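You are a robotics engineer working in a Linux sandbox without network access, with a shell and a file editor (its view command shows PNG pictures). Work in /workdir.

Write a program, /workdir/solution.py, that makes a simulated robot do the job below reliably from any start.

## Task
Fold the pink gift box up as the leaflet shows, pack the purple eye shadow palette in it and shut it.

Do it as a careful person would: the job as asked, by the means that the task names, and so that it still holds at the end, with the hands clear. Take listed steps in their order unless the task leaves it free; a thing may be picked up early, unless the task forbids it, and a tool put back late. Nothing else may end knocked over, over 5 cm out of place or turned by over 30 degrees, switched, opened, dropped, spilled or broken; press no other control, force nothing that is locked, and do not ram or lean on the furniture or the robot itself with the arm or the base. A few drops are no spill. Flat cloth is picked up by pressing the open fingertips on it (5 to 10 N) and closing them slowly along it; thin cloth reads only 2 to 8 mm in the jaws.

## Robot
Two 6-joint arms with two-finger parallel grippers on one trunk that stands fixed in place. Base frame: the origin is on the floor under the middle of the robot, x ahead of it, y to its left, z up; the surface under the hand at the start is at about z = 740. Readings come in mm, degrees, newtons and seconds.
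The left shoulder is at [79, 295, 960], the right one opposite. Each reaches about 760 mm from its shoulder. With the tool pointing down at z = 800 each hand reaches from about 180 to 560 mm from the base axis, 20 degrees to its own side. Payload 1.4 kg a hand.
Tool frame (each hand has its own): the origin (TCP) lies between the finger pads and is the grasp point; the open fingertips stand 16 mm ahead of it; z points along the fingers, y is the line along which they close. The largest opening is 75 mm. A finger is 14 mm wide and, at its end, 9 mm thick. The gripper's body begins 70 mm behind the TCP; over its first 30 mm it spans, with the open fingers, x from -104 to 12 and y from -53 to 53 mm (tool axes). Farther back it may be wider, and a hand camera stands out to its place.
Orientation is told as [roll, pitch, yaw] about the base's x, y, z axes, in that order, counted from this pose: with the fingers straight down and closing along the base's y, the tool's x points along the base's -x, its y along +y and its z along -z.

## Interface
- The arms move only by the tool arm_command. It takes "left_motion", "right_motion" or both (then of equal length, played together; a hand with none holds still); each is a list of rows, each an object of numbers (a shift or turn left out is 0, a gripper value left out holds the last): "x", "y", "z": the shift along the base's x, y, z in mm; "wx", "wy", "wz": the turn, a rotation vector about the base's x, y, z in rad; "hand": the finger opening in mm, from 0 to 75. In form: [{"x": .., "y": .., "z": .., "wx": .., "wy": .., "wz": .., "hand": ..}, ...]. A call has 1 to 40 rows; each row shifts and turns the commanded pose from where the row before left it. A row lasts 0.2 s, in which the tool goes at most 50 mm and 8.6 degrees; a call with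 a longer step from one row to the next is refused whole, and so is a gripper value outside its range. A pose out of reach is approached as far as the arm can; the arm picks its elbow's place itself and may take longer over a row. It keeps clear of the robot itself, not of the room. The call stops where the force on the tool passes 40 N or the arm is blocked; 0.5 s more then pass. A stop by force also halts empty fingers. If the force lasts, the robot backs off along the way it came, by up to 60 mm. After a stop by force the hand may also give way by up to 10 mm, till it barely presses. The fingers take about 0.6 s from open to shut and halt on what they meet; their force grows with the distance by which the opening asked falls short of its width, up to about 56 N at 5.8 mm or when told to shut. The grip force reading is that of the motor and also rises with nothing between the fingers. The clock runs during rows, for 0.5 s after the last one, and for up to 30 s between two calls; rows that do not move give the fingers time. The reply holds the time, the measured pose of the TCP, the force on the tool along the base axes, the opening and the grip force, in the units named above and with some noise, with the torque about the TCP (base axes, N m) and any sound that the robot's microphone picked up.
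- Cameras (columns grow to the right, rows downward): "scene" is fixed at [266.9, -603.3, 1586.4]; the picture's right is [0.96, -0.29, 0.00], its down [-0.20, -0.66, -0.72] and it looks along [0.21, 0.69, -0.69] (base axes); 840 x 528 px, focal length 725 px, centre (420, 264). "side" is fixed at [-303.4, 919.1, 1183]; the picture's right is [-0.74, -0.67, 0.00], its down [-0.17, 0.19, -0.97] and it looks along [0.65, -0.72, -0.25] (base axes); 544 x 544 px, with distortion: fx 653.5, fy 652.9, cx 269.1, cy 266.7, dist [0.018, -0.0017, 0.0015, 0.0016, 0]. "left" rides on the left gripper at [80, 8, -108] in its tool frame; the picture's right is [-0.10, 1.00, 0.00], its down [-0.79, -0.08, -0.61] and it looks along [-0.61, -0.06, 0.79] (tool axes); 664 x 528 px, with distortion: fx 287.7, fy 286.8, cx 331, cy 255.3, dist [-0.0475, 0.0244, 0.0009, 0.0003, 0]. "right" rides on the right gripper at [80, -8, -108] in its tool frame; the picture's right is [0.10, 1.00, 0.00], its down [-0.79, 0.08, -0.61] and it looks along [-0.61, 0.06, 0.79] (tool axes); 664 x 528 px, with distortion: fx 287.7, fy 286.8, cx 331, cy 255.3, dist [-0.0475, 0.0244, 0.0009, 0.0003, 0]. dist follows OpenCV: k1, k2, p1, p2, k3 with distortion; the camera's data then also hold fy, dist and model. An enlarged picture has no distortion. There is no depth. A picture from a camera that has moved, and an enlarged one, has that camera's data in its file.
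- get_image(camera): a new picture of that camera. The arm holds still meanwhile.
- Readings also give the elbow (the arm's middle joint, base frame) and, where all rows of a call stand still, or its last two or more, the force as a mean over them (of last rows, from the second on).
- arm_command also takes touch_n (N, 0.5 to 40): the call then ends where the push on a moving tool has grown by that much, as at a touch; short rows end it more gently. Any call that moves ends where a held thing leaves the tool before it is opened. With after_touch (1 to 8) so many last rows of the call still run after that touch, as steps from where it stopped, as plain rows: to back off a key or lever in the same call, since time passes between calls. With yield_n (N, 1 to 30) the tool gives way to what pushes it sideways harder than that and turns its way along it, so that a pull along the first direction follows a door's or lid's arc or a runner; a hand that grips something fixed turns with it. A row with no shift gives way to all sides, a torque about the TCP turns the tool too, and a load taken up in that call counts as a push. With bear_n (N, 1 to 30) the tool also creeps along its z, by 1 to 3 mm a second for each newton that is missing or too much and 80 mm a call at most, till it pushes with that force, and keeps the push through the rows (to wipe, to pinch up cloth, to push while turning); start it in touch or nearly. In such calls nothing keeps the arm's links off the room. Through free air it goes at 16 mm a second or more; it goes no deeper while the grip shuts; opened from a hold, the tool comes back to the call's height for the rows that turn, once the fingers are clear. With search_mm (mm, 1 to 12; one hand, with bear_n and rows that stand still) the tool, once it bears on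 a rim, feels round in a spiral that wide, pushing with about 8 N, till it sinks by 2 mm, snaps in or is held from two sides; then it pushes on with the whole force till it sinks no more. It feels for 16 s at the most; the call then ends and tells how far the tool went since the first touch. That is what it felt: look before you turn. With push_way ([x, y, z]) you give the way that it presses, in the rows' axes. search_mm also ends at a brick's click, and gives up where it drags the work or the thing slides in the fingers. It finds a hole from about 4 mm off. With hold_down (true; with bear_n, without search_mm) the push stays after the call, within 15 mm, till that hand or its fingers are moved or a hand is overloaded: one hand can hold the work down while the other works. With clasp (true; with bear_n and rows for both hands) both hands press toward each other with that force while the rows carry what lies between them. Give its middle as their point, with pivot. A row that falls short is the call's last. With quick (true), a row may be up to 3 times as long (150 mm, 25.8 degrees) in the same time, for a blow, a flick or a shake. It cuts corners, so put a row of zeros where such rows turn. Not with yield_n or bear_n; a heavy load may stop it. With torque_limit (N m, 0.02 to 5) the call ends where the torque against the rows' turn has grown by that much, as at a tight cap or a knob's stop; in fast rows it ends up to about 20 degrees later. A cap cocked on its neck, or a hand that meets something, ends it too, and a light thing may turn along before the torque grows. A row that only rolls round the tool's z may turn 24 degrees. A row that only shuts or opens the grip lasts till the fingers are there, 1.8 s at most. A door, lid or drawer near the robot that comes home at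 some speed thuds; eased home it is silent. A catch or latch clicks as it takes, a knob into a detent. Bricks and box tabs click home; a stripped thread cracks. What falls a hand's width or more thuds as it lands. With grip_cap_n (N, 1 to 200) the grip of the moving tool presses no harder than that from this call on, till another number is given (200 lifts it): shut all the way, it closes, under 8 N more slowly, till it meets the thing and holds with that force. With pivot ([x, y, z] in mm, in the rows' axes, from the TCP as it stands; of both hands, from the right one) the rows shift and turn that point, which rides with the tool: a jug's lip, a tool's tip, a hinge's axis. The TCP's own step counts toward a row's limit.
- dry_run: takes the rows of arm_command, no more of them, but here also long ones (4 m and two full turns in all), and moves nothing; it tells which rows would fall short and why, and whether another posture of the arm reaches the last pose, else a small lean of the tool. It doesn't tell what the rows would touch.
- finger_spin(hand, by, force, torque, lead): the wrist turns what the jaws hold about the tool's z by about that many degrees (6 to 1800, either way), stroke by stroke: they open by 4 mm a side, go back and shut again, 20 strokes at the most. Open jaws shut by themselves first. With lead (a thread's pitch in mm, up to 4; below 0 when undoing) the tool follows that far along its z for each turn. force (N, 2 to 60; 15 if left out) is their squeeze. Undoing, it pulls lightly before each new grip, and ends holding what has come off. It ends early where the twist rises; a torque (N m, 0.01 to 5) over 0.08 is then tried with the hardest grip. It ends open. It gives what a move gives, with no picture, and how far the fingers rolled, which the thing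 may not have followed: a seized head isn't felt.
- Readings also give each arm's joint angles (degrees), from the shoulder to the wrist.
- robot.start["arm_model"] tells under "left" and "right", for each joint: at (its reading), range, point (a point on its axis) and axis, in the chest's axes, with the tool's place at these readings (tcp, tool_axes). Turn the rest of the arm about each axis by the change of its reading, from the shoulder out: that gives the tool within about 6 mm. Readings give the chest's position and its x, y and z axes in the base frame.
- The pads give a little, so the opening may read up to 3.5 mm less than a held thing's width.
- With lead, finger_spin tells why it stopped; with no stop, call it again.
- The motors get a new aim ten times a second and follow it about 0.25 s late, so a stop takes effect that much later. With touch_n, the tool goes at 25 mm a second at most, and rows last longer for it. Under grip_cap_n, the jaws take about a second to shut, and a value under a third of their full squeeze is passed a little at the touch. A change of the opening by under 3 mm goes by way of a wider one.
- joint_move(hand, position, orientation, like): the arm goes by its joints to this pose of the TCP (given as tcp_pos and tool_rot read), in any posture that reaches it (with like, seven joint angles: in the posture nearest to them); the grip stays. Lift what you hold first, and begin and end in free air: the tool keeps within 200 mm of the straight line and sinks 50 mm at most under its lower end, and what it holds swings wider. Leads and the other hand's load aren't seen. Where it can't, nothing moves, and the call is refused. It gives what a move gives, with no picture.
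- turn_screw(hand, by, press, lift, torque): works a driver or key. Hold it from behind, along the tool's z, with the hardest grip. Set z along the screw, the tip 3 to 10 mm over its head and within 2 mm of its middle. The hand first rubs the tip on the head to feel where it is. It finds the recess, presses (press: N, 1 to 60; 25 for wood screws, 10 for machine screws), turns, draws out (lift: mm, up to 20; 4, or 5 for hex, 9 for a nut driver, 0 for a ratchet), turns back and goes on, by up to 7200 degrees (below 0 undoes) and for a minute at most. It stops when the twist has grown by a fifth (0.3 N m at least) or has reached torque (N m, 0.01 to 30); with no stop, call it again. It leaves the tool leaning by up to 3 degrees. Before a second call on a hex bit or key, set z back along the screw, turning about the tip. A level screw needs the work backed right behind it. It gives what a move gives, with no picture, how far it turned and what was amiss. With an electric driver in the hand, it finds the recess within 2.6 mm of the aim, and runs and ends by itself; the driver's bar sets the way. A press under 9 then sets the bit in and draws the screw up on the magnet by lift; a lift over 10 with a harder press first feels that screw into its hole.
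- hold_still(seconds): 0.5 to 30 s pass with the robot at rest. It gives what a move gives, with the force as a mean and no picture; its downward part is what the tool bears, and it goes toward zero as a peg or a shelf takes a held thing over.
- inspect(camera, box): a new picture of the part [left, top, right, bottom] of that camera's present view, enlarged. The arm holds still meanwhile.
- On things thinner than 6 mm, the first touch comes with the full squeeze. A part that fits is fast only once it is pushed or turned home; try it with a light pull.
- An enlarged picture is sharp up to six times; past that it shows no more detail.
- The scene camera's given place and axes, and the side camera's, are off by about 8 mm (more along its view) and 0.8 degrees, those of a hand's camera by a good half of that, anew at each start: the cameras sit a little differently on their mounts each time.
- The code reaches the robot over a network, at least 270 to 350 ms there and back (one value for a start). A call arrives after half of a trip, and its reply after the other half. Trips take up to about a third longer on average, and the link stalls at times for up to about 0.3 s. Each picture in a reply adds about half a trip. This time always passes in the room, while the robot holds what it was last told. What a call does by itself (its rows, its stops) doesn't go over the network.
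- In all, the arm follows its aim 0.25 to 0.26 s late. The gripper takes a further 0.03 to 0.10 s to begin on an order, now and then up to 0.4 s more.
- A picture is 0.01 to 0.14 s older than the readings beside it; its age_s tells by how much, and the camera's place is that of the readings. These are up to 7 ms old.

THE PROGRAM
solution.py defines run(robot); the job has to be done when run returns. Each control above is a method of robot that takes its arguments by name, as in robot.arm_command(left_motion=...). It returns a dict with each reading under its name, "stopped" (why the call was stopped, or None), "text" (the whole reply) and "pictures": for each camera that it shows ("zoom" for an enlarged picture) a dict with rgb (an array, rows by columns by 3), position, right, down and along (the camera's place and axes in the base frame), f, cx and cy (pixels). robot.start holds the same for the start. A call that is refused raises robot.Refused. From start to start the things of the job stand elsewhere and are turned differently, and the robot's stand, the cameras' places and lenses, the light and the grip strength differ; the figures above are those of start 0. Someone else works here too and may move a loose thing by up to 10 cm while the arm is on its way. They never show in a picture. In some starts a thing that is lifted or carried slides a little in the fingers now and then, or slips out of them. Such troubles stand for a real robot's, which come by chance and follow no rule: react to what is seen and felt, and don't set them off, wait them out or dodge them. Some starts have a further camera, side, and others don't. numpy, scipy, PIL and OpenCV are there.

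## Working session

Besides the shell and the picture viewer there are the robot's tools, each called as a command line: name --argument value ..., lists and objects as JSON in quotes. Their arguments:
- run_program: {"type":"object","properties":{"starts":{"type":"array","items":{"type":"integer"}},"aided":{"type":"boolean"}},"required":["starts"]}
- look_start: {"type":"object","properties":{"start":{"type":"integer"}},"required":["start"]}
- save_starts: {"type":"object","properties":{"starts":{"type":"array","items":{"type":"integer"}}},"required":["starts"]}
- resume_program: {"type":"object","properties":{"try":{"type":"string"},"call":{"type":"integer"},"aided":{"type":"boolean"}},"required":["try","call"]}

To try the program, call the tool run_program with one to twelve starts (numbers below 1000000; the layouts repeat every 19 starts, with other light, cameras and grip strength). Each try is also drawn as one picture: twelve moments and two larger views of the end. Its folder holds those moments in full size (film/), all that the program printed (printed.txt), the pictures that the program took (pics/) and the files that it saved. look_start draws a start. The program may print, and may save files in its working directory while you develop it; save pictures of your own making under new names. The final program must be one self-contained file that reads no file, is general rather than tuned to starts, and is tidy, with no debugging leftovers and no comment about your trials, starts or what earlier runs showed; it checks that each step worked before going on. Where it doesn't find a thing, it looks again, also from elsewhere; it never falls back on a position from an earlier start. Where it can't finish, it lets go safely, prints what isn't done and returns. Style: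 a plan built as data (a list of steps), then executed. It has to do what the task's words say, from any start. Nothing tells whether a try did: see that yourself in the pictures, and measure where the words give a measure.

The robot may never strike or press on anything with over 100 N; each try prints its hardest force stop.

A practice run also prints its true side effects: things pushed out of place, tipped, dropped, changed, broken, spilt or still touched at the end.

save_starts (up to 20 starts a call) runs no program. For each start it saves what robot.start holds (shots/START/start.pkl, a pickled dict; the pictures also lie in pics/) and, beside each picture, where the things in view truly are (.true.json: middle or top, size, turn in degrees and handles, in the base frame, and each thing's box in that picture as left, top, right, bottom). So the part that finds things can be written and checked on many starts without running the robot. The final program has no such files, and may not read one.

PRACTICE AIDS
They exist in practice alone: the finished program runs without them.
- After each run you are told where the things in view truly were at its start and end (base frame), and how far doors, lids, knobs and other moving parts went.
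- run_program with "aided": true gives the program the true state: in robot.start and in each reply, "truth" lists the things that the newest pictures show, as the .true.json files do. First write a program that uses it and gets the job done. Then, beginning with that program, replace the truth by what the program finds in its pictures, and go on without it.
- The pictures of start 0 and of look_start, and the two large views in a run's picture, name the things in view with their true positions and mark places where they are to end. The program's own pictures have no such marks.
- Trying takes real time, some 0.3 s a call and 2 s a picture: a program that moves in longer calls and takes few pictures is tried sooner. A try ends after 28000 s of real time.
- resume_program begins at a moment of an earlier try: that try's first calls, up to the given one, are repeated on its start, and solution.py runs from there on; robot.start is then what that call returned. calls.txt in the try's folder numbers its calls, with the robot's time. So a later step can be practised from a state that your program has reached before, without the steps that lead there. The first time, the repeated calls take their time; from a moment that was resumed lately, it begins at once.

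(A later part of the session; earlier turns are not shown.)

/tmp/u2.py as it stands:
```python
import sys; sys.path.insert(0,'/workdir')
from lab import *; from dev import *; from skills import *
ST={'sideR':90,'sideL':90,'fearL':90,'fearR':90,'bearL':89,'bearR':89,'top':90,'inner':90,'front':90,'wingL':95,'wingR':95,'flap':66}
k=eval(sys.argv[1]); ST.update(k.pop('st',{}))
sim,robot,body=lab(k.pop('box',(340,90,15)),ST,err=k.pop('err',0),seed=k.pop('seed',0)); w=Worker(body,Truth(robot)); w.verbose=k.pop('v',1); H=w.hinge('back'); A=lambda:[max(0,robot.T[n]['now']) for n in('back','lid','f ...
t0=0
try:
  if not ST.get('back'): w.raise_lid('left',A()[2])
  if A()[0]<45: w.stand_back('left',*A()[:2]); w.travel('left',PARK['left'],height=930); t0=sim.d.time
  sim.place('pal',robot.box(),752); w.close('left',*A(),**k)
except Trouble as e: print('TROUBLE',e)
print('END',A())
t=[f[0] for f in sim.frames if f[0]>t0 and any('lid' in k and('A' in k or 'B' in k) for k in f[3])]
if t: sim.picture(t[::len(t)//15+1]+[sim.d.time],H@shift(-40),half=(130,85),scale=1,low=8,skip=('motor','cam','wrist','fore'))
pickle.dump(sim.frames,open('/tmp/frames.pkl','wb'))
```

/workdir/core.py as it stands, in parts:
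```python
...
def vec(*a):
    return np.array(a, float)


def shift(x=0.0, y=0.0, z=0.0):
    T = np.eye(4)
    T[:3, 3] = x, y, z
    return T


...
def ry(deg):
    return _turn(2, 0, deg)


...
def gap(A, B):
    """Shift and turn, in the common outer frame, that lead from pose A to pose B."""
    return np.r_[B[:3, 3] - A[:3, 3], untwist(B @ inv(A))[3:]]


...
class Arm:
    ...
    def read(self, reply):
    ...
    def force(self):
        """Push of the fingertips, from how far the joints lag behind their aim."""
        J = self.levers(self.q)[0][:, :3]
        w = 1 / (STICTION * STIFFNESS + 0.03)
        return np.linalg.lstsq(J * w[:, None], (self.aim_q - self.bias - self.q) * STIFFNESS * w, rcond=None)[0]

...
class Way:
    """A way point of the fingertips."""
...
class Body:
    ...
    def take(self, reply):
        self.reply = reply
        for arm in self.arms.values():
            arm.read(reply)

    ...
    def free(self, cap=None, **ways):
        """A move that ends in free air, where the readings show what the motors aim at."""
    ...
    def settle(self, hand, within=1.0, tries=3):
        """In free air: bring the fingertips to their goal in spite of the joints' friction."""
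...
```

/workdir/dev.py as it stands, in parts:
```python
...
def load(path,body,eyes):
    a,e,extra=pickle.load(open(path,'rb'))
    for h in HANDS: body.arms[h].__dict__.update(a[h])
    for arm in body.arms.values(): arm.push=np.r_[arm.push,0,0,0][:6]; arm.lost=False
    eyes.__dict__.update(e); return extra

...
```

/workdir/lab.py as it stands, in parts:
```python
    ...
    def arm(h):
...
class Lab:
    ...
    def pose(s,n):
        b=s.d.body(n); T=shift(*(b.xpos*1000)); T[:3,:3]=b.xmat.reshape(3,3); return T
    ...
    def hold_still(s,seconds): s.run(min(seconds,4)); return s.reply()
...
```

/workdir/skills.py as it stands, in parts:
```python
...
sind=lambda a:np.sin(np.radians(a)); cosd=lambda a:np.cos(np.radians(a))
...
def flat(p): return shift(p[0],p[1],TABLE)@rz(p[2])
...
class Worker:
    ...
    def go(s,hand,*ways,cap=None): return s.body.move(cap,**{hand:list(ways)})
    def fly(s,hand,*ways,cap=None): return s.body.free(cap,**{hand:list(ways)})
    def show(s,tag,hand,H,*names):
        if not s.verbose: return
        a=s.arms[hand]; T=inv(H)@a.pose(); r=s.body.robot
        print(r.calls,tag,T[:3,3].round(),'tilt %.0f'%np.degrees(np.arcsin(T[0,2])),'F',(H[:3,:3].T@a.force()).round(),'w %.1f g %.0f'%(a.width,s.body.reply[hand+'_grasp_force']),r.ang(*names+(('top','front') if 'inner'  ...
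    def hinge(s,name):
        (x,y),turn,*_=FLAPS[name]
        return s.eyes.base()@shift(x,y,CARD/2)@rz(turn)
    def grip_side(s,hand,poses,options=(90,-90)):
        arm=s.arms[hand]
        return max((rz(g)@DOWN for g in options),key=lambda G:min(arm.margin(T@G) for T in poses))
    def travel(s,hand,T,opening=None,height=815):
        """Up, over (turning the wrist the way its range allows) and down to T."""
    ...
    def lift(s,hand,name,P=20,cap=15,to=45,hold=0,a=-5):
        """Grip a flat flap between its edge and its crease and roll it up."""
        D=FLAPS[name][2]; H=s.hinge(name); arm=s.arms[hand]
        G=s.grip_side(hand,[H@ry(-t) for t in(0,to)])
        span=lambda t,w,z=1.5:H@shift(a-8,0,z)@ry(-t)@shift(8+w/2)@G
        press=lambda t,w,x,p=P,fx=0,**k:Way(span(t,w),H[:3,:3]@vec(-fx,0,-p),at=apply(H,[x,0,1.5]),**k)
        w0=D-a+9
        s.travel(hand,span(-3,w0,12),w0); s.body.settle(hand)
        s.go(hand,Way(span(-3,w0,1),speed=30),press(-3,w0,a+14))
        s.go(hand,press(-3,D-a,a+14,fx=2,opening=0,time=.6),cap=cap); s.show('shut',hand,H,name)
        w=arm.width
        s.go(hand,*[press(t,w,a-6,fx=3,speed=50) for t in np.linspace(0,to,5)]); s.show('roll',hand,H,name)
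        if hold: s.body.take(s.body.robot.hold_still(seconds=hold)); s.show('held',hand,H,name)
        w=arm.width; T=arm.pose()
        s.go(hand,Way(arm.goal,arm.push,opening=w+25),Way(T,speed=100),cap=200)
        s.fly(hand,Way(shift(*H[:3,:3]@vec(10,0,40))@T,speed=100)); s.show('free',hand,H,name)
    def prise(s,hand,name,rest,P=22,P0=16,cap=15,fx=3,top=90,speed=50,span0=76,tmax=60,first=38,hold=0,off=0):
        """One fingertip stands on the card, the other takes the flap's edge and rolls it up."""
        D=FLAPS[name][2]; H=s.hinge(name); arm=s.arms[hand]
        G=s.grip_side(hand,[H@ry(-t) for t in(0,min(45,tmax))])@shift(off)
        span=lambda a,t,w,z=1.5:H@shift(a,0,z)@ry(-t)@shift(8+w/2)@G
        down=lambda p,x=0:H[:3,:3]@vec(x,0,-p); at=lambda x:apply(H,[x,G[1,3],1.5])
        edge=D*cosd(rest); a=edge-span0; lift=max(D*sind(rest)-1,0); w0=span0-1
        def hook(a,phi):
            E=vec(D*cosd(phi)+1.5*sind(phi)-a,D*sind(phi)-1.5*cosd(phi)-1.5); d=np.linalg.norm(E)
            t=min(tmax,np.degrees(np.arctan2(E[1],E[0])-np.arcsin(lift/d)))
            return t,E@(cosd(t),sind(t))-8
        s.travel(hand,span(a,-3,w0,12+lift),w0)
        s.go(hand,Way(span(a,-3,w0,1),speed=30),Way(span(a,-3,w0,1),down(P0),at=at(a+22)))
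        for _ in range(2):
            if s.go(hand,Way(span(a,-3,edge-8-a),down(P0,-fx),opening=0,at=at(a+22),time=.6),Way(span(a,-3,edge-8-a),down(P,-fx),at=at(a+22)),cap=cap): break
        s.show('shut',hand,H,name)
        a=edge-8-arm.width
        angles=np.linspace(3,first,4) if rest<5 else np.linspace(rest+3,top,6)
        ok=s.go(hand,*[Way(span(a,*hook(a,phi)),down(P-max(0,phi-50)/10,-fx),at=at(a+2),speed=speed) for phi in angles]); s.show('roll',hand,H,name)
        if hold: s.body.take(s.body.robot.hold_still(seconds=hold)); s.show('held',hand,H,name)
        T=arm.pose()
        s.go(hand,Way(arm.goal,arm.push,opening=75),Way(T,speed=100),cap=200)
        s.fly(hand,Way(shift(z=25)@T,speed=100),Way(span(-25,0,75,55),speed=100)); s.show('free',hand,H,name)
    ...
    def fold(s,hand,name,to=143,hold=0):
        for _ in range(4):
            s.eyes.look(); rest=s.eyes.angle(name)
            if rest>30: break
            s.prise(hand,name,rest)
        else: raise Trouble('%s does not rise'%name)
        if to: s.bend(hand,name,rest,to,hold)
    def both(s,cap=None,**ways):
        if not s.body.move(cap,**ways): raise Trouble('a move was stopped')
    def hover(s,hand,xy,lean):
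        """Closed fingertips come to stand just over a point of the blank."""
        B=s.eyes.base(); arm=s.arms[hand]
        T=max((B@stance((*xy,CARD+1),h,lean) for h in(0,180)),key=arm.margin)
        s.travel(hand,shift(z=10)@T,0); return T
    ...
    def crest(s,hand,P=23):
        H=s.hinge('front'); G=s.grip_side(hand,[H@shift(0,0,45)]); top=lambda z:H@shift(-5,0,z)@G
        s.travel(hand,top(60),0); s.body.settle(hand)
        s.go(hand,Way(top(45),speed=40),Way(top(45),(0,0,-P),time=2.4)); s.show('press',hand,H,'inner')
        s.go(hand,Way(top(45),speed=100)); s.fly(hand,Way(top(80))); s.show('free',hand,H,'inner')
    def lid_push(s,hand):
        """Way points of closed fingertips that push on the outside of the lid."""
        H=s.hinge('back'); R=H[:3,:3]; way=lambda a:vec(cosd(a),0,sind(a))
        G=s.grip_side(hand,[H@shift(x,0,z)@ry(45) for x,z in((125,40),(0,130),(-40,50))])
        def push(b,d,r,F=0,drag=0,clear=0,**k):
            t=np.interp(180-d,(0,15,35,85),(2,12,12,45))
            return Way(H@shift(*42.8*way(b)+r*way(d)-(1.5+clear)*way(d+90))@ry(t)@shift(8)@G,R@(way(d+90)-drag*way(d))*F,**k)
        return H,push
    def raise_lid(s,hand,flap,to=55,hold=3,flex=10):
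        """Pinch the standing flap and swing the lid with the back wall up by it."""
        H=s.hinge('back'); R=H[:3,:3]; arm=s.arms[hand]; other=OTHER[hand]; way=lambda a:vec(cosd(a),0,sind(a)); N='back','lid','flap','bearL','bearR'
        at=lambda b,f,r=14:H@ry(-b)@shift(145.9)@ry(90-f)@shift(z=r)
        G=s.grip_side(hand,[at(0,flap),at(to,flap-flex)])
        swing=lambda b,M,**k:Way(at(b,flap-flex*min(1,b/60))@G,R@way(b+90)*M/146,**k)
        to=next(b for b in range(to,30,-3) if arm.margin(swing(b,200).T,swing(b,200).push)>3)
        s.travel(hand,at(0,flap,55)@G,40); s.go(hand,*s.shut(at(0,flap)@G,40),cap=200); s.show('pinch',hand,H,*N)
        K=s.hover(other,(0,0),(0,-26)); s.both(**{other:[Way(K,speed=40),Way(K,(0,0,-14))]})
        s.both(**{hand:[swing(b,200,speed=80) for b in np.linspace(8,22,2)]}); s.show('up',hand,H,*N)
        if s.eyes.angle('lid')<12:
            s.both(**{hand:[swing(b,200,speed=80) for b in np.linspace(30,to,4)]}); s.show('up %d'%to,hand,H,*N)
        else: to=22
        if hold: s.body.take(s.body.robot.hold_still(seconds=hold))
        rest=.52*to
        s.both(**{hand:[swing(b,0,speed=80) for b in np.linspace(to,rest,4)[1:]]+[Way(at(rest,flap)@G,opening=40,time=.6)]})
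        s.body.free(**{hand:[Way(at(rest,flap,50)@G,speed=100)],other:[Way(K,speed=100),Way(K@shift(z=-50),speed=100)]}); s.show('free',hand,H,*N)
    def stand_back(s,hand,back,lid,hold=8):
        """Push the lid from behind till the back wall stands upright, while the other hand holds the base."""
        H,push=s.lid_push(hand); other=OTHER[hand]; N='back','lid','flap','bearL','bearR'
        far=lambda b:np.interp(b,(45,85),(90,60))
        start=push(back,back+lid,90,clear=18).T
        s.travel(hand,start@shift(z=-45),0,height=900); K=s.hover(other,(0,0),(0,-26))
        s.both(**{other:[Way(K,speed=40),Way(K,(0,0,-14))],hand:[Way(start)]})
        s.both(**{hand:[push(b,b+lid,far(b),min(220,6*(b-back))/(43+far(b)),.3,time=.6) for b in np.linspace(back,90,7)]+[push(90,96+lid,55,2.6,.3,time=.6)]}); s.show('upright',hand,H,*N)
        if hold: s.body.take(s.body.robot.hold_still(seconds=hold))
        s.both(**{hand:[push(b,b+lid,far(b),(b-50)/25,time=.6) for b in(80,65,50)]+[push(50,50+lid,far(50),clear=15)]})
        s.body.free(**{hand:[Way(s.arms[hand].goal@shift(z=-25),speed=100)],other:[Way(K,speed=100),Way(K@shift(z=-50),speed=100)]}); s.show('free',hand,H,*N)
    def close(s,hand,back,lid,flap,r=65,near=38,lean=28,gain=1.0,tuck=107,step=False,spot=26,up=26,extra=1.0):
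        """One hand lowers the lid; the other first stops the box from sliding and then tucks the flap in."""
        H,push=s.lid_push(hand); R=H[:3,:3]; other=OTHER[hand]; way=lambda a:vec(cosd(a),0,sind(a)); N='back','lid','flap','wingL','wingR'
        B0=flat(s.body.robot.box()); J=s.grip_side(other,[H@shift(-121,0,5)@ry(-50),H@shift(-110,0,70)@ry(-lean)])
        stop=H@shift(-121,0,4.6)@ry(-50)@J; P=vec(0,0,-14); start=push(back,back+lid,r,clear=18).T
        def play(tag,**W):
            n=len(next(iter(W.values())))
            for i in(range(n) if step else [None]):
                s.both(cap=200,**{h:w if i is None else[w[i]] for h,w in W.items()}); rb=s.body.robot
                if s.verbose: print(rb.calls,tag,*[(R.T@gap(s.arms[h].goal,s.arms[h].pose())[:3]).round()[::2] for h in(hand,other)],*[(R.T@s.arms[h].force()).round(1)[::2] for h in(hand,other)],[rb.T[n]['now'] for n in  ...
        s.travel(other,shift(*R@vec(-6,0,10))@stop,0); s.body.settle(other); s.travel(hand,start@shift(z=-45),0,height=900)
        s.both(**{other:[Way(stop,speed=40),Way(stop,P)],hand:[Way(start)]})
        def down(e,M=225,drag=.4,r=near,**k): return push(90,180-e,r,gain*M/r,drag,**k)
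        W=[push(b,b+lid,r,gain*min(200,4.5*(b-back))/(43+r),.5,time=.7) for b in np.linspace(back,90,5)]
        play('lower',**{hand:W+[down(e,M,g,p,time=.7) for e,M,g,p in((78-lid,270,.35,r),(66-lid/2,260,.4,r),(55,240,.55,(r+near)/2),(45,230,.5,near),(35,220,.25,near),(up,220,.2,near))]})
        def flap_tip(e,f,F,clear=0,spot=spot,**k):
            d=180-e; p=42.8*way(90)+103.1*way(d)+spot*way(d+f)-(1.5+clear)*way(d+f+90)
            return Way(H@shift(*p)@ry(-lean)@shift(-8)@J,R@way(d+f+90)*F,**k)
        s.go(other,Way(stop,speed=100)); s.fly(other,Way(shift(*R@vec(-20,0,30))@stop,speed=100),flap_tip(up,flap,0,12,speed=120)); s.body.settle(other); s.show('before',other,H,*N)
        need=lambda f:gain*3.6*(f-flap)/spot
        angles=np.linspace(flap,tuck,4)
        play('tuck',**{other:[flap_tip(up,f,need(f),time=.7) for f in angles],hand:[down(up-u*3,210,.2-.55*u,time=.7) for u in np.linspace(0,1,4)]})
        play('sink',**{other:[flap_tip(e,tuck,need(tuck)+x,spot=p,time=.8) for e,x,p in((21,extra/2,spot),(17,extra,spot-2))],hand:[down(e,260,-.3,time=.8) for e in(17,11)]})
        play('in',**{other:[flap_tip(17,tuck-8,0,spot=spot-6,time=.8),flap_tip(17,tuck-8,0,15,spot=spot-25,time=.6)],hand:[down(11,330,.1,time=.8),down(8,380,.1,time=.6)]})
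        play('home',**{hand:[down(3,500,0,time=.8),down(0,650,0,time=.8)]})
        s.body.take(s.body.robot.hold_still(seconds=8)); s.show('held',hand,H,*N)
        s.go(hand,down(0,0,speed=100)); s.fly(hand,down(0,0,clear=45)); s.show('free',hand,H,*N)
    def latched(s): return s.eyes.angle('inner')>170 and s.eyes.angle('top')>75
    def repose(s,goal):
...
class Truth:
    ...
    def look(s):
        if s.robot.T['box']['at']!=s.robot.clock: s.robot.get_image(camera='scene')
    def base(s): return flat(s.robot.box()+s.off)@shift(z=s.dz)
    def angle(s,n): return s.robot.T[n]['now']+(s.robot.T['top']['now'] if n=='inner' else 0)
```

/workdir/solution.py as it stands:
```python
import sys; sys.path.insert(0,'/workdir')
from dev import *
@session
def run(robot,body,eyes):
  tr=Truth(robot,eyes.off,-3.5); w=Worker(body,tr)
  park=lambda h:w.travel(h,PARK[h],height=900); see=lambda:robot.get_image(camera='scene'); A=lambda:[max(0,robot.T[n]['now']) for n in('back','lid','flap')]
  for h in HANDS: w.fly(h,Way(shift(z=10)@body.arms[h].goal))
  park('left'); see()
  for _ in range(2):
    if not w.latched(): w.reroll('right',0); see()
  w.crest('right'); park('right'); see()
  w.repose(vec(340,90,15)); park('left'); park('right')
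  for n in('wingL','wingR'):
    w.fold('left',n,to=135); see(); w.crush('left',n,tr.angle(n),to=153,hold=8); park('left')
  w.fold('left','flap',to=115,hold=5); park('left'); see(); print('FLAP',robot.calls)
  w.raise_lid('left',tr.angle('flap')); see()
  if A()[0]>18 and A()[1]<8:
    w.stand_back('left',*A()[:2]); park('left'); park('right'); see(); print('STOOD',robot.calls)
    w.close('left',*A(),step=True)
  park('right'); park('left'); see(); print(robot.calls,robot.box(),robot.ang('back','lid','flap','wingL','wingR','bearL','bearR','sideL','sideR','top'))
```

```bash
cd /workdir
python3 - <<'E'
import json,glob
for n in range(19):
    seen={}
    for f in glob.glob('/workdir/shots/%d/pics/*.true.json'%n):
        d=json.load(open(f)); d=d if isinstance(d,list) else d.get('things',d)
        for t in d:
            if 'pink' not in t['name'] and 'goal' not in t['name']: seen[t['name']+str(t.get('size',''))]=t
    print(n,' | '.join('%s %s %s %s'%(t['name'][-9:],[round(x) for x in t.get('centre',t.get('top',[]))],[round(x) for x in t.get('size',[])],round(t.get('yaw',0))) for t in seen.values() if 'palette' not in t['name']))
    if n>3: break
E
python3 - <<'E'
s=open('/workdir/skills.py').read()
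a=s.index("    def lid_push("); b=s.index("    def raise_lid(")
s=s[:a]+'''    def lid_push(s,hand):
        """Way points of open fingertips on the outside of the lid: the upper one leads, then both lie flat on it."""
        H=s.hinge('back'); R=H[:3,:3]; way=lambda a:vec(cosd(a),0,sind(a))
        G=s.grip_side(hand,[H@shift(x,0,z)@ry(t) for x,z,t in((150,40,45),(20,110,45),(-40,45,0))])
        def push(b,d,r,F=0,drag=0,clear=0,at=None,w=40,**k):
            on=lambda r:H@shift(*42.8*way(b)+r*way(d)-(1.5+clear)*way(d+90))
            return Way(on(r)@ry(min(180-d,45))@shift(8+w/2)@G,R@(way(d+90)-drag*way(d))*F,at=on(at or r)[:3,3],opening=w,**k)
        return H,push
'''+s[b:]
a=s.index("    def stand_back("); b=s.index("    def latched(")
s=s[:a]+'''    def stand_back(s,hand,back,lid,hold=8):
        """Push the lid from behind till the back wall stands upright, while the other hand holds the base."""
        H,push=s.lid_push(hand); other=OTHER[hand]; N='back','lid','flap','bearL','bearR'
        far=lambda b:np.interp(b,(45,85),(92,70)); tip=lambda b,*a,over=0,**k:push(b,b+lid+over,far(b),*a,w=0,**k)
        start=tip(back,clear=15).T
        s.travel(hand,start@shift(z=-25),0,height=900); K=s.hover(other,(0,0),(0,-26))
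        s.both(**{other:[Way(K,speed=40),Way(K,(0,0,-14))],hand:[Way(start)]})
        s.both(**{hand:[tip(b,min(220,6*(b-back))/(43+far(b)),.3,time=.6) for b in np.linspace(back,90,7)]+[tip(90,2.5,.3,over=8,time=.6)]}); s.show('upright',hand,H,*N)
        if hold: s.body.take(s.body.robot.hold_still(seconds=hold))
        s.both(**{hand:[tip(b,(b-50)/25,time=.6) for b in(80,65,50)]+[tip(50,clear=15)]})
        s.body.free(**{hand:[Way(s.arms[hand].goal@shift(z=-25),speed=100)],other:[Way(K,speed=100),Way(K@shift(z=-50),speed=100)]}); s.show('free',hand,H,*N)
    def close(s,hand,back,lid,flap,r=72,lean=28,tuck=107,step=False,spot=26,up=25,extra=1.0,N=8):
        """One hand lowers the lid; the other first stops the box from sliding and then tucks the flap in."""
        H,push=s.lid_push(hand); R=H[:3,:3]; other=OTHER[hand]; way=lambda a:vec(cosd(a),0,sind(a)); names='back','lid','flap','wingL','wingR'; rb=s.body.robot
        B0=flat(rb.box()); J=s.grip_side(other,[H@shift(-121,0,5)@ry(-45),H@shift(-110,0,70)@ry(-lean)])
        stop=H@shift(-121,0,4.2)@ry(-45)@J; P=vec(0,0,-14); start=push(back,back+lid,r,clear=15).T
        def play(tag,**W):
            n=len(next(iter(W.values())))
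            for i in(range(n) if step else [None]):
                s.both(cap=200,**{h:w if i is None else[w[i]] for h,w in W.items()})
                if s.verbose: print(rb.calls,tag,*[(R.T@gap(s.arms[h].goal,s.arms[h].pose())[:3]).round()[::2] for h in(hand,other)],*[(R.T@s.arms[h].force()).round(1)[::2] for h in(hand,other)],*[rb.T[n]['now'] for n in names[:3]],(R.T@(flat(rb.box())-B0)[:3,3]).round()[:2])
        s.travel(other,shift(*R@vec(-6,0,10))@stop,0); s.body.settle(other); s.travel(hand,start@shift(z=-35),40,height=900)
        s.both(**{other:[Way(stop,speed=40),Way(stop,P)],hand:[Way(start)]})
        def iron(e,N,M,forward,**k): return push(90,180-e,r,N,(sind(e)-forward/N)/cosd(e),at=M/N,**k)
        W=[push(b,b+lid,r,min(200,4.5*(b-back))/(43+r),.45,time=.7) for b in np.linspace(back,90,4)[1:]]
        play('lower',**{hand:W+[iron(e,n,M,f,time=.9) for e,n,M,f in((min(76,82-lid),3.8,270,3.3),(min(60,70-lid),3.4,240,2.3),(45,3.5,225,1.8),(34,5,220,2),(up,N,220,2.2))]})
        def flap_tip(e,f,F,clear=0,spot=spot,**k):
            d=180-e; p=42.8*way(90)+103.1*way(d)+spot*way(d+f)-(1.5+clear)*way(d+f+90)
            return Way(H@shift(*p)@ry(-lean)@shift(-8)@J,R@way(d+f+90)*F,**k)
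        s.go(other,Way(stop,speed=100)); s.fly(other,Way(shift(*R@vec(-20,0,30))@stop,speed=100),flap_tip(up,flap,0,12,speed=120)); s.body.settle(other); s.show('before',other,H,*names)
        need=lambda f:3.6*(f-flap)/spot
        angles=np.linspace(flap,tuck,4)
        play('tuck',**{other:[flap_tip(up,f,need(f),time=.7) for f in angles],hand:[iron(up,N,190,2.2+.5*need(f),time=.7) for f in angles]})
        play('sink',**{other:[flap_tip(e,tuck,need(tuck)+x,spot=p,time=.8) for e,x,p in((21,extra/2,spot),(17,extra,spot-2))],hand:[iron(e,N+1,260,4.5,time=.8) for e in(19,13)]})
        play('in',**{other:[flap_tip(17,tuck-8,0,spot=spot-6,time=.8),flap_tip(17,tuck-8,0,15,spot=spot-25,time=.6)],hand:[iron(12,N+1,330,2,time=.8),iron(9,N+2,380,1.5,time=.6)]})
        play('home',**{hand:[iron(3,12,550,1,time=.8),iron(0,14,750,0,time=.8)]})
        s.body.take(rb.hold_still(seconds=8)); s.show('held',hand,H,*names)
        s.go(hand,push(90,180,r,speed=100)); s.fly(hand,push(90,180,r,clear=45)); s.show('free',hand,H,*names)
'''+s[b:]
old=s[s.index("        for _ in range(2):\n            if s.go(hand,Way(span(a,-3,edge-8-a)"):s.index("        s.show('shut',hand,H,name)\n        a=edge-8-arm.width")]
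s=s.replace(old,'''        s.go(hand,*[Way(span(a,-3,w),down(P0),opening=w,at=at(a+22),time=.4) for w in(w0-3.1,w0-6.2,w0-9.3)],cap=200)
        for _ in range(2):
            if s.go(hand,Way(span(a,-3,edge-8-a),down(P,-fx),at=at(a+22)),Way(span(a,-3,edge-8-a),down(P,-fx),opening=0,at=at(a+22),time=.4),cap=cap): break
''').replace("P0=16","P0=10").replace("for _ in range(4):\n            s.eyes.look(); rest=s.eyes.angle(name)\n            if rest>30: break\n            s.prise(hand,name,rest)","for k in range(6):\n            s.eyes.look(); rest=s.eyes.angle(name)\n            if rest>30: break\n            if k<5: s.prise(hand,name,rest)")
open('/workdir/skills.py','w').write(s)
E
python3 /tmp/u2.py "dict(step=True,box=(375,60,-10))" | cut -c1-170
```

```text
0 c t-shirt [486, -329, 749] [286, 372, 20] -91
1 c t-shirt [536, -329, 749] [286, 372, 20] -91
2 c t-shirt [486, -379, 749] [286, 372, 20] -91
3 c t-shirt [386, -429, 749] [286, 372, 20] -91
4 c t-shirt [469, -484, 769] [286, 372, 20] -89
2 pinch [151.   1.  13.] tilt -24 F [-0. -0. -1.] w 2.8 g 56 back=0.0 lid=0.1 flap=65.9 bearL=89.0 bearR=89.0 [375.  60. -10.]
5 up [136.   0.  67.] tilt -5 F [-0. -0.  3.] w 2.8 g 55 back=14.3 lid=10.1 flap=60.0 bearL=89.0 bearR=89.0 [375.  60. -10.]
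6 up 55 [ 79.   1. 131.] tilt 22 F [-2. -0.  2.] w 2.8 g 56 back=49.3 lid=7.3 flap=55.7 bearL=89.0 bearR=89.0 [375.  60. -10.]
9 free [124.  -1. 121.] tilt 5 F [-0.  0.  1.] w 40.0 g 0 back=25.5 lid=-0.3 flap=66.0 bearL=89.0 bearR=89.0 [375.  56. -10.]
13 upright [ -1.  -2. 102.] tilt -44 F [-2.  0. -0.] w 0.0 g 0 back=84.9 lid=6.5 flap=66.1 bearL=89.0 bearR=89.0 [375.  47.  -9.]
16 free [122.   0. 101.] tilt -45 F [0. 0. 0.] w 0.0 g 0 back=47.3 lid=-0.2 flap=66.0 bearL=89.0 bearR=89.0 [376.  46. -10.]
24 lower [-1.  1.] [-2. -2.] [-0.5  0.1] [  1.  -14.5] 57.8 1.4 66.1 [-2.  0.]
25 lower [-1.  1.] [-2. -2.] [-1.3 -0.6] [  1.  -14.5] 70.1 3.3 66.1 [-4.  0.]
26 lower [-1.  1.] [-2. -2.] [-1.8 -1.2] [  1.  -14.5] 83.5 5.5 66.1 [-4.  0.]
27 lower [-2.  0.] [-2. -2.] [-2.9 -2.8] [  1.  -14.5] 90.6 10.1 66.1 [-4. -0.]
28 lower [1. 1.] [-2. -2.] [-3.1 -4. ] [  1.  -14.5] 90.6 24.8 66.1 [-4. -0.]
29 lower [-0.  1.] [-2. -2.] [-2.1 -4.2] [  1.  -14.5] 90.6 41.7 66.1 [-4. -0.]
30 lower [-2. -1.] [-2. -2.] [-1.  -3.7] [  1.  -14.5] 90.6 55.0 66.1 [-4.  0.]
31 lower [-2. -1.] [-2. -2.] [-1.7 -6.2] [  1.  -14.5] 90.6 64.1 66.1 [-4.  0.]
34 before [-129.    0.   76.] tilt 28 F [-0.  0.  1.] w 0.0 g 0 back=90.6 lid=63.6 flap=66.1 wingL=95.0 wingR=95.0 [375.  38. -10.]
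35 tuck [-5. -1.] [-3.  1.] [-1.2 -5.7] [ 1.6 -1.8] 90.3 64.1 74.9 [-8.  0.]
36 tuck [-3. -2.] [-4. -1.] [-2.3 -5. ] [ 2.9 -2.2] 88.3 68.3 83.3 [-8.  0.]
37 tuck [-2. -2.] [-3. -1.] [-3.6 -4.7] [ 4.8 -2.4] 85.9 71.2 94.4 [-8.  0.]
38 tuck [-2. -2.] [-2.  1.] [-4.7 -4.4] [ 7.1 -2.6] 85.7 70.1 109.7 [-8.  0.]
39 sink [-2. -1.] [-2. -0.] [-4.4 -7. ] [ 7.1 -1.5] 86.3 74.4 111.2 [-8.  0.]
40 sink [-2.  3.] [-2.  0.] [-5.1 -9.8] [ 7.6 -1.2] 86.7 76.8 112.2 [-8.  0.]
41 in [-5.  3.] [-3. -4.] [ -1.7 -10.1] [-0.6  1.5] 86.7 77.6 111.1 [-11.   1.]
42 in [-10.   1.] [-0.  0.] [-0.  -9.3] [-0.6  0.8] 87.2 81.7 93.3 [-16.   0.]
43 home [-11.   1.] [-0.  0.] [  0.7 -11.7] [-0.6  0.8] 87.7 87.2 90.5 [-17.   0.]
44 home [-11.   1.] [-0.  0.] [  2.  -13.9] [-0.6  0.8] 87.9 90.4 88.0 [-17.   0.]
45 held [-54.  -0.  45.] tilt -1 F [  2.  -0. -14.] w 39.8 g 0 back=87.9 lid=90.9 flap=87.6 wingL=94.8 wingR=94.8 [373.  30. -11.]
47 free [-46.  -0.  90.] tilt -0 F [ 0. -0.  1.] w 40.0 g 0 back=87.9 lid=90.5 flap=87.9 wingL=95.0 wingR=95.0 [373.  30. -11.]
END [np.float64(87.9), np.float64(90.5), np.float64(87.9)]
```

```bash
cd /workdir && python3 - <<'E'
s=open('solution.py').read()
s=s.replace("vec(340,90,15)","vec(385,60,-8)").replace("  park('left'); see()\n  for _ in range(2):","  park('left'); see(); w.verbose=0\n  for _ in range(1):").replace("  w.crest('right'); park('right'); see()\n","  w.verbose=1; w.crest('right'); park('right'); see()\n")
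open('solution.py','w').write(s)
E
cat solution.py | tail -14
```

```text
  for h in HANDS: w.fly(h,Way(shift(z=10)@body.arms[h].goal))
  park('left'); see(); w.verbose=0
  for _ in range(1):
    if not w.latched(): w.reroll('right',0); see()
  w.verbose=1; w.crest('right'); park('right'); see()
  w.repose(vec(385,60,-8)); park('left'); park('right')
  for n in('wingL','wingR'):
    w.fold('left',n,to=135); see(); w.crush('left',n,tr.angle(n),to=153,hold=8); park('left')
  w.fold('left','flap',to=115,hold=5); park('left'); see(); print('FLAP',robot.calls)
  w.raise_lid('left',tr.angle('flap')); see()
  if A()[0]>18 and A()[1]<8:
    w.stand_back('left',*A()[:2]); park('left'); park('right'); see(); print('STOOD',robot.calls)
    w.close('left',*A(),step=True)
  park('right'); park('left'); see(); print(robot.calls,robot.box(),robot.ang('back','lid','flap','wingL','wingR','bearL','bearR','sideL','sideR','top'))
```

resume_program --try "038_start7" --call 221 --aided true

```text
start 7: the program ran to its end; ended at 874 s after 86 calls; force stops 2, the hardest at 40 N; side effects: none; picture: runs/041_start7/film.png
truly, at the start (base frame, mm): pink gift box middle [373.0, 186.0, 741.0], turned -96.0 degrees; purple eye shadow palette middle [352.0, -36.0, 749.0], turned 166.0 degrees; pink gift box inside top [374.0, 186.0, 743.0], turned -96.0 degrees; pink gift box right front ear middle [283.0, 97.0, 741.0], turned to -0.0 degrees (shut 90.0, open 0.0); pink gift box right side middle [363.0, 88.0, 741.0], turned to -0.0 degrees (shut 90.0, open 0.0); pink gift box left front ear middle [303.0, 292.0, 741.0], turned to -0.0 degrees (shut 90.0, open 0.0); pink gift box front wall middle [295.0, 194.0, 741.0], turned to -0.0 degrees (shut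 90.0, open 0.0); pink gift box wall top middle [270.0, 197.0, 741.0], turned to -0.0 degrees (shut 90.0, open 0.0); pink gift box left side middle [383.0, 284.0, 741.0], turned to -0.0 degrees (shut 90.0, open 0.0); pink gift box inner wall middle [246.0, 199.0, 741.0], turned to 0.0 degrees (shut 90.0, open 0.0); pink gift box right back ear middle [440.0, 81.0, 741.0], turned to 0.0 degrees (shut 90.0, open 0.0); pink gift box left back ear middle [460.0, 275.0, 741.0], turned to 0.0 degrees (shut 90.0, open 0.0); pink gift box back wall middle [451.0, 178.0, 741.0], turned to -0.0 degrees (shut 90.0, open 0.0); pink gift box right lid wing middle [517.0, 83.0, 741.0], turned to 0.0 degrees (shut 90.0, open 0.0); pink gift box left lid wing middle [535.0, 257.0, 741.0], turned to 0.0 degrees (shut 90.0, open 0.0); folded lilac t-shirt middle [369.0, -284.0, 769.0], turned -89.0 degrees
truly, at the end (base frame, mm): pink gift box middle [405.0, 29.0, 742.0], turned -9.0 degrees; purple eye shadow palette middle [518.0, -95.0, 756.0], turned 131.0 degrees; pink gift box inside top [406.0, 31.0, 743.0], turned -9.0 degrees; pink gift box right lid wing middle [509.0, 168.0, 755.0], turned to 57.5 degrees (shut 90.0, open 0.0); pink gift box right back ear middle [468.0, 79.0, 764.0], turned to 75.5 degrees (shut 90.0, open 0.0); pink gift box lid middle [429.0, 178.0, 742.0], turned to -0.0 degrees (shut 90.0, open 0.0); pink gift box lid flap middle [440.0, 246.0, 742.0], turned to 0.6 degrees (shut 90.0, open 0.0); pink gift box back wall middle [418.0, 106.0, 742.0], turned to -0.0 degrees (shut 90.0, open 0.0); pink gift box right side middle [482.0, 17.0, 763.0], turned to 86.1 degrees (shut 90.0, open 0.0); pink gift box left back ear middle [361.0, 96.0, 764.0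], turned to 75.3 degrees (shut 90.0, open 0.0); pink gift box left lid wing middle [350.0, 193.0, 754.0], turned to 55.7 degrees (shut 90.0, open 0.0); folded lilac t-shirt middle [368.0, -284.0, 769.0], turned -89.0 degrees; gift box leaflet middle [718.0, 289.0, 873.0], turned -90.0 degrees; folded lilac t-shirt middle [386.0, -279.0, 749.0], turned -91.0 degrees; pink gift box inner wall middle [396.0, -32.0, 786.0], turned to 63.0 degrees (shut 90.0, open 0.0); pink gift box left side middle [328.0, 41.0, 763.0], turned to 86.1 degrees (shut 90.0, open 0.0)
truly, parts that move: pink gift box right front ear turns from 90 (shut) to 0 (open) degrees: -0 at the start, -0 to 84.1 on the way, 83.9 at the end; pink gift box right side turns from 90 (shut) to 0 (open) degrees: -0 at the start, -0 to 89.4 on the way, 86.1 at the end; pink gift box left front ear turns from 90 (shut) to 0 (open) degrees: -0 at the start, -0 to 89.6 on the way, 84.1 at the end; pink gift box front wall turns from 90 (shut) to 0 (open) degrees: -0 at the start, -0 to 90 on the way, 50.8 at the end; pink gift box wall top turns from 90 (shut) to 0 (open) degrees: -0 at the start, -0 to 71.7 on the way, 54.5 at the end; pink gift box left side turns from 90 (shut) to 0 (open) degrees: -0 at the start, -0 to 89.4 on the way, 86.1 at the end; pink gift box inner wall turns from 90 (shut) to 0 (open) degrees: 0 at the start, 0 to 110.4 on the way, 63 at the end; pink gift box right back ear turns from 90 (shut) to 0 (open) degrees: 0 at the start, 0 to 75.9 on the way, 75.5 at the end
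0 top=71.4 front=89.1 [371.  93. -13.]
253 posed [-47. -41.  69.] tilt 1 F [ 0. -0. -1.] w 39.4 g 0 sL=86.7 sR=86.7 [397.  51.  -7.]
   NOTE 259 ['stopped in row 6 (left hand): the force on the tool passed its limit at 40 N (the readings are from after the stop); the commanded pose is now the mea']
260 shut [ 4. -2. -1.] tilt -2 F [ -3.   1. -23.] w 55.3 g 11 wingL=0.8 [396.  49.  -7.]
261 roll [ 5. -1. 11.] tilt 19 F [ -2.   0. -20.] w 52.1 g 14 wingL=35.1 [396.  49.  -7.]
263 free [24. -3. 51.] tilt 0 F [-0. -0.  0.] w 75.0 g 0 wingL=12.8 [396.  49.  -7.]
   NOTE 267 ['stopped in row 6 (left hand): the force on the tool passed its limit at 40 N (the readings are from after the stop); the commanded pose is now the mea']
268 shut [ 5.  1. -1.] tilt -2 F [ -3.   1. -24.] w 57.4 g 10 wingL=12.9 [393.  50.  -7.]
269 roll [-10.  -0.  15.] tilt 38 F [ -3.   0. -17.] w 24.2 g 0 wingL=115.5 [393.  50.  -7.]
271 free [22. -2. 51.] tilt 0 F [-0.  0. -1.] w 74.6 g 0 wingL=66.4 [393.  50.  -7.]
273 pinch [ 2.  2. 18.] tilt -6 F [ 1. -1.  1.] w 1.6 g 51 wingL=83.5 [389.  50.  -7.]
274 bent [-10.  -0.  13.] tilt 45 F [ 1.  0. -6.] w 1.6 g 51 wingL=135.2 [388.  50.  -7.]
276 free [17. -1. 60.] tilt -15 F [-1.  1. -2.] w 39.4 g 0 wingL=71.4 [387.  50.  -7.]
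282 flat [-29.   8.   0.] tilt 0 F [-1.  0. -2.] w 0.0 g 39 wingL=47.7 [423.  29. -15.]
283 held [-29.   8.   0.] tilt 0 F [-1.  0. -2.] w 0.0 g 39 wingL=47.7 [423.  29. -15.]
285 free [ 4. -2. 59.] tilt 0 F [0. 1. 3.] w 0.0 g 40 wingL=55.4 [422.  30. -15.]
290 shut [ 6.  0. -2.] tilt -2 F [ -1.  -1. -21.] w 66.5 g 14 wingR=0.1 [422.  30. -15.]
291 roll [-4. -1.  6.] tilt 15 F [ -1.  -1. -19.] w 49.6 g 0 wingR=3.9 [422.  30. -15.]
293 free [17. -1. 53.] tilt -0 F [-0.  0.  1.] w 75.2 g 0 wingR=3.9 [421.  30. -15.]
297 shut [ 4. -3. -3.] tilt -2 F [ -1.  -0. -21.] w 66.3 g 14 wingR=4.8 [421.  30. -14.]
298 roll [ 3. -3.  9.] tilt 16 F [ -1.  -0. -20.] w 61.7 g 12 wingR=40.1 [421.  30. -14.]
300 free [17.  0. 53.] tilt -0 F [-0. -0.  1.] w 74.6 g 0 wingR=15.1 [421.  30. -15.]
304 shut [ 5. -1. -2.] tilt -2 F [ -1.  -1. -21.] w 65.6 g 13 wingR=15.6 [421.  30. -15.]
   NOTE 305 ['stopped in row 11 (left hand): the arm was blocked (hand on something outside); the commanded pose is now the measured one']
305 roll [-10.  -1.  21.] tilt 32 F [0. 0. 0.] w 23.6 g 0 wingR=63.6 [411.  28. -10.]
307 free [ 1. -5. 41.] tilt -4 F [-0.  0. -0.] w 75.1 g 0 wingR=57.5 [405.  29.  -9.]
TROUBLE the left arm cannot reach [508. 185. 798.]
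```

```bash
cd /workdir
for r in 034 035 036 037 038; do echo $r; grep -E "pinch|bent|NIPPED|SHOV" runs/${r}_start7/printed.txt | cut -c1-150; done; grep -E "curl|clinch|press" runs/038_start7/printed.txt | cut -c1-150; grep -E "curl|clinch|press" runs/037_start7/printed.txt | cut -c1-150
```

```text
034
SHOVELLED 178
185 pinch [28. -9. 32.] tilt -33 F [1. 0. 1.] w 2.0 g 50 inner=4.1 fL=76.8 fR=73.9 top=8.5 front=45.1 [367.  97. -15.]
187 bent [42. -9.  3.] tilt -13 F [  6.   0. -13.] w 2.4 g 51 inner=9.4 fL=76.8 fR=73.2 top=67.4 front=1.1 [366.  96. -16.]
188 bent [43. -9.  2.] tilt -4 F [  6.   0. -16.] w 2.4 g 51 inner=10.8 fL=76.8 fR=73.2 top=75.9 front=-0.1 [366.  96. -16.]
189 bent [ 43. -11.   3.] tilt 5 F [  5.   0. -18.] w 2.3 g 50 inner=11.5 fL=76.8 fR=73.2 top=84.2 front=-0.1 [366.  96. -16.]
190 bent [ 43. -10.   5.] tilt 14 F [  4.   0. -14.] w 2.2 g 51 inner=11.3 fL=76.8 fR=78.6 top=90.8 front=2.7 [366.  96. -16.]
NIPPED 194
035
SHOVELLED 178
185 pinch [29. -8. 32.] tilt -32 F [1. 0. 1.] w 2.5 g 52 inner=5.8 fL=76.8 fR=73.8 top=7.7 front=44.8 [367.  98. -14.]
187 bent [41. -8.  3.] tilt -13 F [  6.  -0. -13.] w 2.5 g 51 inner=8.1 fL=76.8 fR=73.2 top=69.4 front=0.2 [365.  97. -15.]
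188 bent [42. -8.  3.] tilt -4 F [  6.  -0. -16.] w 2.3 g 51 inner=8.4 fL=76.8 fR=73.2 top=78.1 front=-0.1 [365.  97. -15.]
189 bent [42. -9.  3.] tilt 5 F [  5.   0. -18.] w 2.3 g 51 inner=10.0 fL=76.8 fR=73.2 top=85.7 front=-0.0 [365.  97. -15.]
190 bent [42. -9.  5.] tilt 14 F [  4.   0. -15.] w 2.2 g 51 inner=10.1 fL=76.8 fR=78.2 top=91.3 front=3.2 [365.  97. -15.]
NIPPED 194
036
SHOVELLED 179
185 pinch [26. -9. 34.] tilt -26 F [1. 0. 1.] w 2.1 g 51 inner=6.2 fL=78.2 fR=76.1 top=9.3 front=48.9 [366.  97. -14.]
186 bent [ 56. -10.   6.] tilt -14 F [ 3. -1. -6.] w 2.2 g 51 inner=8.8 fL=76.5 fR=72.8 top=61.9 front=29.3 [360.  78. -15.]
187 bent [ 57. -11.   2.] tilt -7 F [  4.  -0. -11.] w 2.2 g 50 inner=9.9 fL=76.4 fR=72.5 top=72.9 front=27.9 [359.  76. -15.]
188 bent [ 56. -10.   3.] tilt 0 F [  4.  -0. -17.] w 2.2 g 51 inner=11.4 fL=76.4 fR=66.5 top=79.8 front=26.4 [359.  76. -15.]
189 bent [ 56. -10.   3.] tilt 9 F [  4.  -0. -18.] w 2.2 g 51 inner=11.4 fL=76.4 fR=67.7 top=87.9 front=31.1 [359.  74. -15.]
190 bent [ 56. -11.   7.] tilt 17 F [  3.  -0. -15.] w 2.2 g 51 inner=11.3 fL=76.4 fR=67.7 top=90.5 front=31.1 [359.  77. -15.]
NIPPED 194
037
SHOVELLED 177
183 pinch [26. -8. 35.] tilt -26 F [0. 0. 0.] w 2.2 g 52 inner=6.0 fL=78.3 fR=76.2 top=9.7 front=49.1 [366. 100. -13.]
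184 bent [ 62. -12.   3.] tilt -13 F [ 2. -1. -4.] w 2.3 g 52 inner=7.1 fL=76.4 fR=72.8 top=70.8 front=30.1 [355.  73. -14.]
185 bent [ 62. -12.   3.] tilt -5 F [  3.  -1. -11.] w 2.3 g 51 inner=6.9 fL=76.4 fR=69.8 top=78.7 front=29.9 [355.  73. -13.]
186 bent [ 61. -12.   4.] tilt 2 F [  4.  -0. -17.] w 2.2 g 51 inner=6.7 fL=76.4 fR=67.2 top=86.3 front=29.9 [355.  73. -13.]
187 bent [ 60. -12.   3.] tilt 10 F [  4.  -0. -18.] w 2.2 g 51 inner=6.7 fL=76.4 fR=66.6 top=93.8 front=29.9 [355.  73. -13.]
188 bent [ 62. -12.   7.] tilt 18 F [  2.   0. -13.] w 2.1 g 51 inner=6.7 fL=76.4 fR=67.5 top=96.1 front=29.9 [355.  75. -13.]
NIPPED 192
038
SHOVELLED 179 [48.1, 3.6, 12.1]
NIPPED 190 [36.3, 52.1, 8.2]
197 curl [-10.  -2.  45.] tilt -52 F [-4.  0. -0.] w 40.5 g 1 inner=12.7 fL=94.5 fR=98.4 sL=77.6 sR=74.3 top=53.0 front=84.8 
198 curl [-10.  -1.  30.] tilt -15 F [ 2. -0. -7.] w 33.0 g 3 inner=34.6 fL=89.3 fR=89.2 sL=89.6 sR=89.5 top=88.5 front=85.2 
201 curl [-6. -1.  4.] tilt 1 F [ 0. -0. -4.] w 28.4 g 5 inner=56.0 fL=90.0 fR=90.0 sL=90.0 sR=90.0 top=96.7 front=90.6 
202 clinch [-10.  -1.   7.] tilt -0 F [0. 0. 1.] w 21.0 g 8 inner=75.9 sL=89.7 top=87.0 front=88.4 [368.  89. -13.]
203 clinch [-7.  0.  9.] tilt -0 F [0. 0. 0.] w 13.1 g 0 inner=107.6 sL=89.6 top=70.3 front=89.6 [369.  94. -13.]
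204 clinch [-8.  1.  9.] tilt -1 F [ 0.  0. -0.] w 9.3 g 5 inner=102.6 sL=89.6 top=77.4 front=89.6 [369.  94. -13.]
205 clinch [-9.  1.  9.] tilt -0 F [ 0. -0. -1.] w 13.5 g 0 inner=100.3 sL=89.6 top=78.5 front=89.4 [369.  93. -13.]
206 clinch [-8.  0.  8.] tilt -0 F [0. 0. 0.] w 12.7 g 0 inner=99.4 sL=89.5 top=79.5 front=89.4 [369.  93. -13.]
207 clinch [-7.  1.  7.] tilt -0 F [ 0. -0. -1.] w 12.8 g 0 inner=98.4 sL=89.5 top=80.5 front=89.4 [369.  93. -13.]
217 press [-1. -1. 46.] tilt 1 F [ 0.  0. -9.] w 0.0 g 39 inner=98.4 top=80.6 front=89.5 [369.  93. -13.]
218 press [-3. -1. 47.] tilt 1 F [  0.   0. -18.] w 0.0 g 40 inner=98.1 top=80.8 front=89.5 [369.  93. -13.]
219 press [-4. -1. 47.] tilt 1 F [  1.   0. -25.] w 0.0 g 39 inner=94.0 top=85.0 front=90.0 [369.  93. -13.]
197 curl [29. -0. 44.] tilt -53 F [ 0.  0. -1.] w 40.0 g 1 inner=9.4 fL=76.9 fR=73.0 sL=79.3 sR=74.7 top=61.0 front=46.5 
198 curl [ 0. -2. 43.] tilt -53 F [-1.  0. -2.] w 40.0 g 0 inner=10.2 fL=84.0 fR=86.9 sL=77.6 sR=74.2 top=67.3 front=70.4 
199 curl [-3. -2. 42.] tilt -52 F [-1.  0. -2.] w 40.0 g 0 inner=10.3 fL=87.4 fR=91.6 sL=77.6 sR=74.3 top=67.3 front=73.6 
200 curl [-11.  -2.  45.] tilt -52 F [-5.  0. -1.] w 40.6 g 1 inner=9.9 fL=94.3 fR=97.7 sL=77.6 sR=74.8 top=56.3 front=83.8 
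201 curl [-14.  -2.  45.] tilt -47 F [-3.  0. -1.] w 40.2 g 1 inner=9.8 fL=101.0 fR=104.4 sL=78.4 sR=75.8 top=55.1 front=88.9 
202 curl [-16.  -2.  42.] tilt -40 F [-1.  0. -2.] w 40.1 g 0 inner=11.5 fL=102.7 fR=106.3 sL=81.6 sR=80.2 top=62.0 front=90.2 
203 curl [-12.  -1.  34.] tilt -30 F [-0.  0. -4.] w 40.6 g 1 inner=15.9 fL=89.0 fR=89.0 sL=87.8 sR=87.8 top=85.5 front=83.9 
204 curl [-12.   1.  32.] tilt -23 F [ 1. -0. -6.] w 36.8 g 2 inner=21.6 fL=89.3 fR=89.3 sL=89.8 sR=89.8 top=92.4 front=85.1 
205 curl [-11.  -1.  28.] tilt -15 F [ 2. -0. -8.] w 33.0 g 2 inner=38.0 fL=89.3 fR=89.3 sL=89.8 sR=89.8 top=90.0 front=86.2 
208 curl [-2. -1. 11.] tilt -5 F [ 1. -0. -3.] w 32.9 g 1 inner=46.8 fL=89.5 fR=89.5 sL=90.0 sR=90.0 top=97.7 front=88.1 
209 curl [-1. -1.  2.] tilt -2 F [-0. -0. -3.] w 31.0 g 2 inner=52.2 fL=89.5 fR=89.5 sL=89.9 sR=89.9 top=96.0 front=88.3 
```

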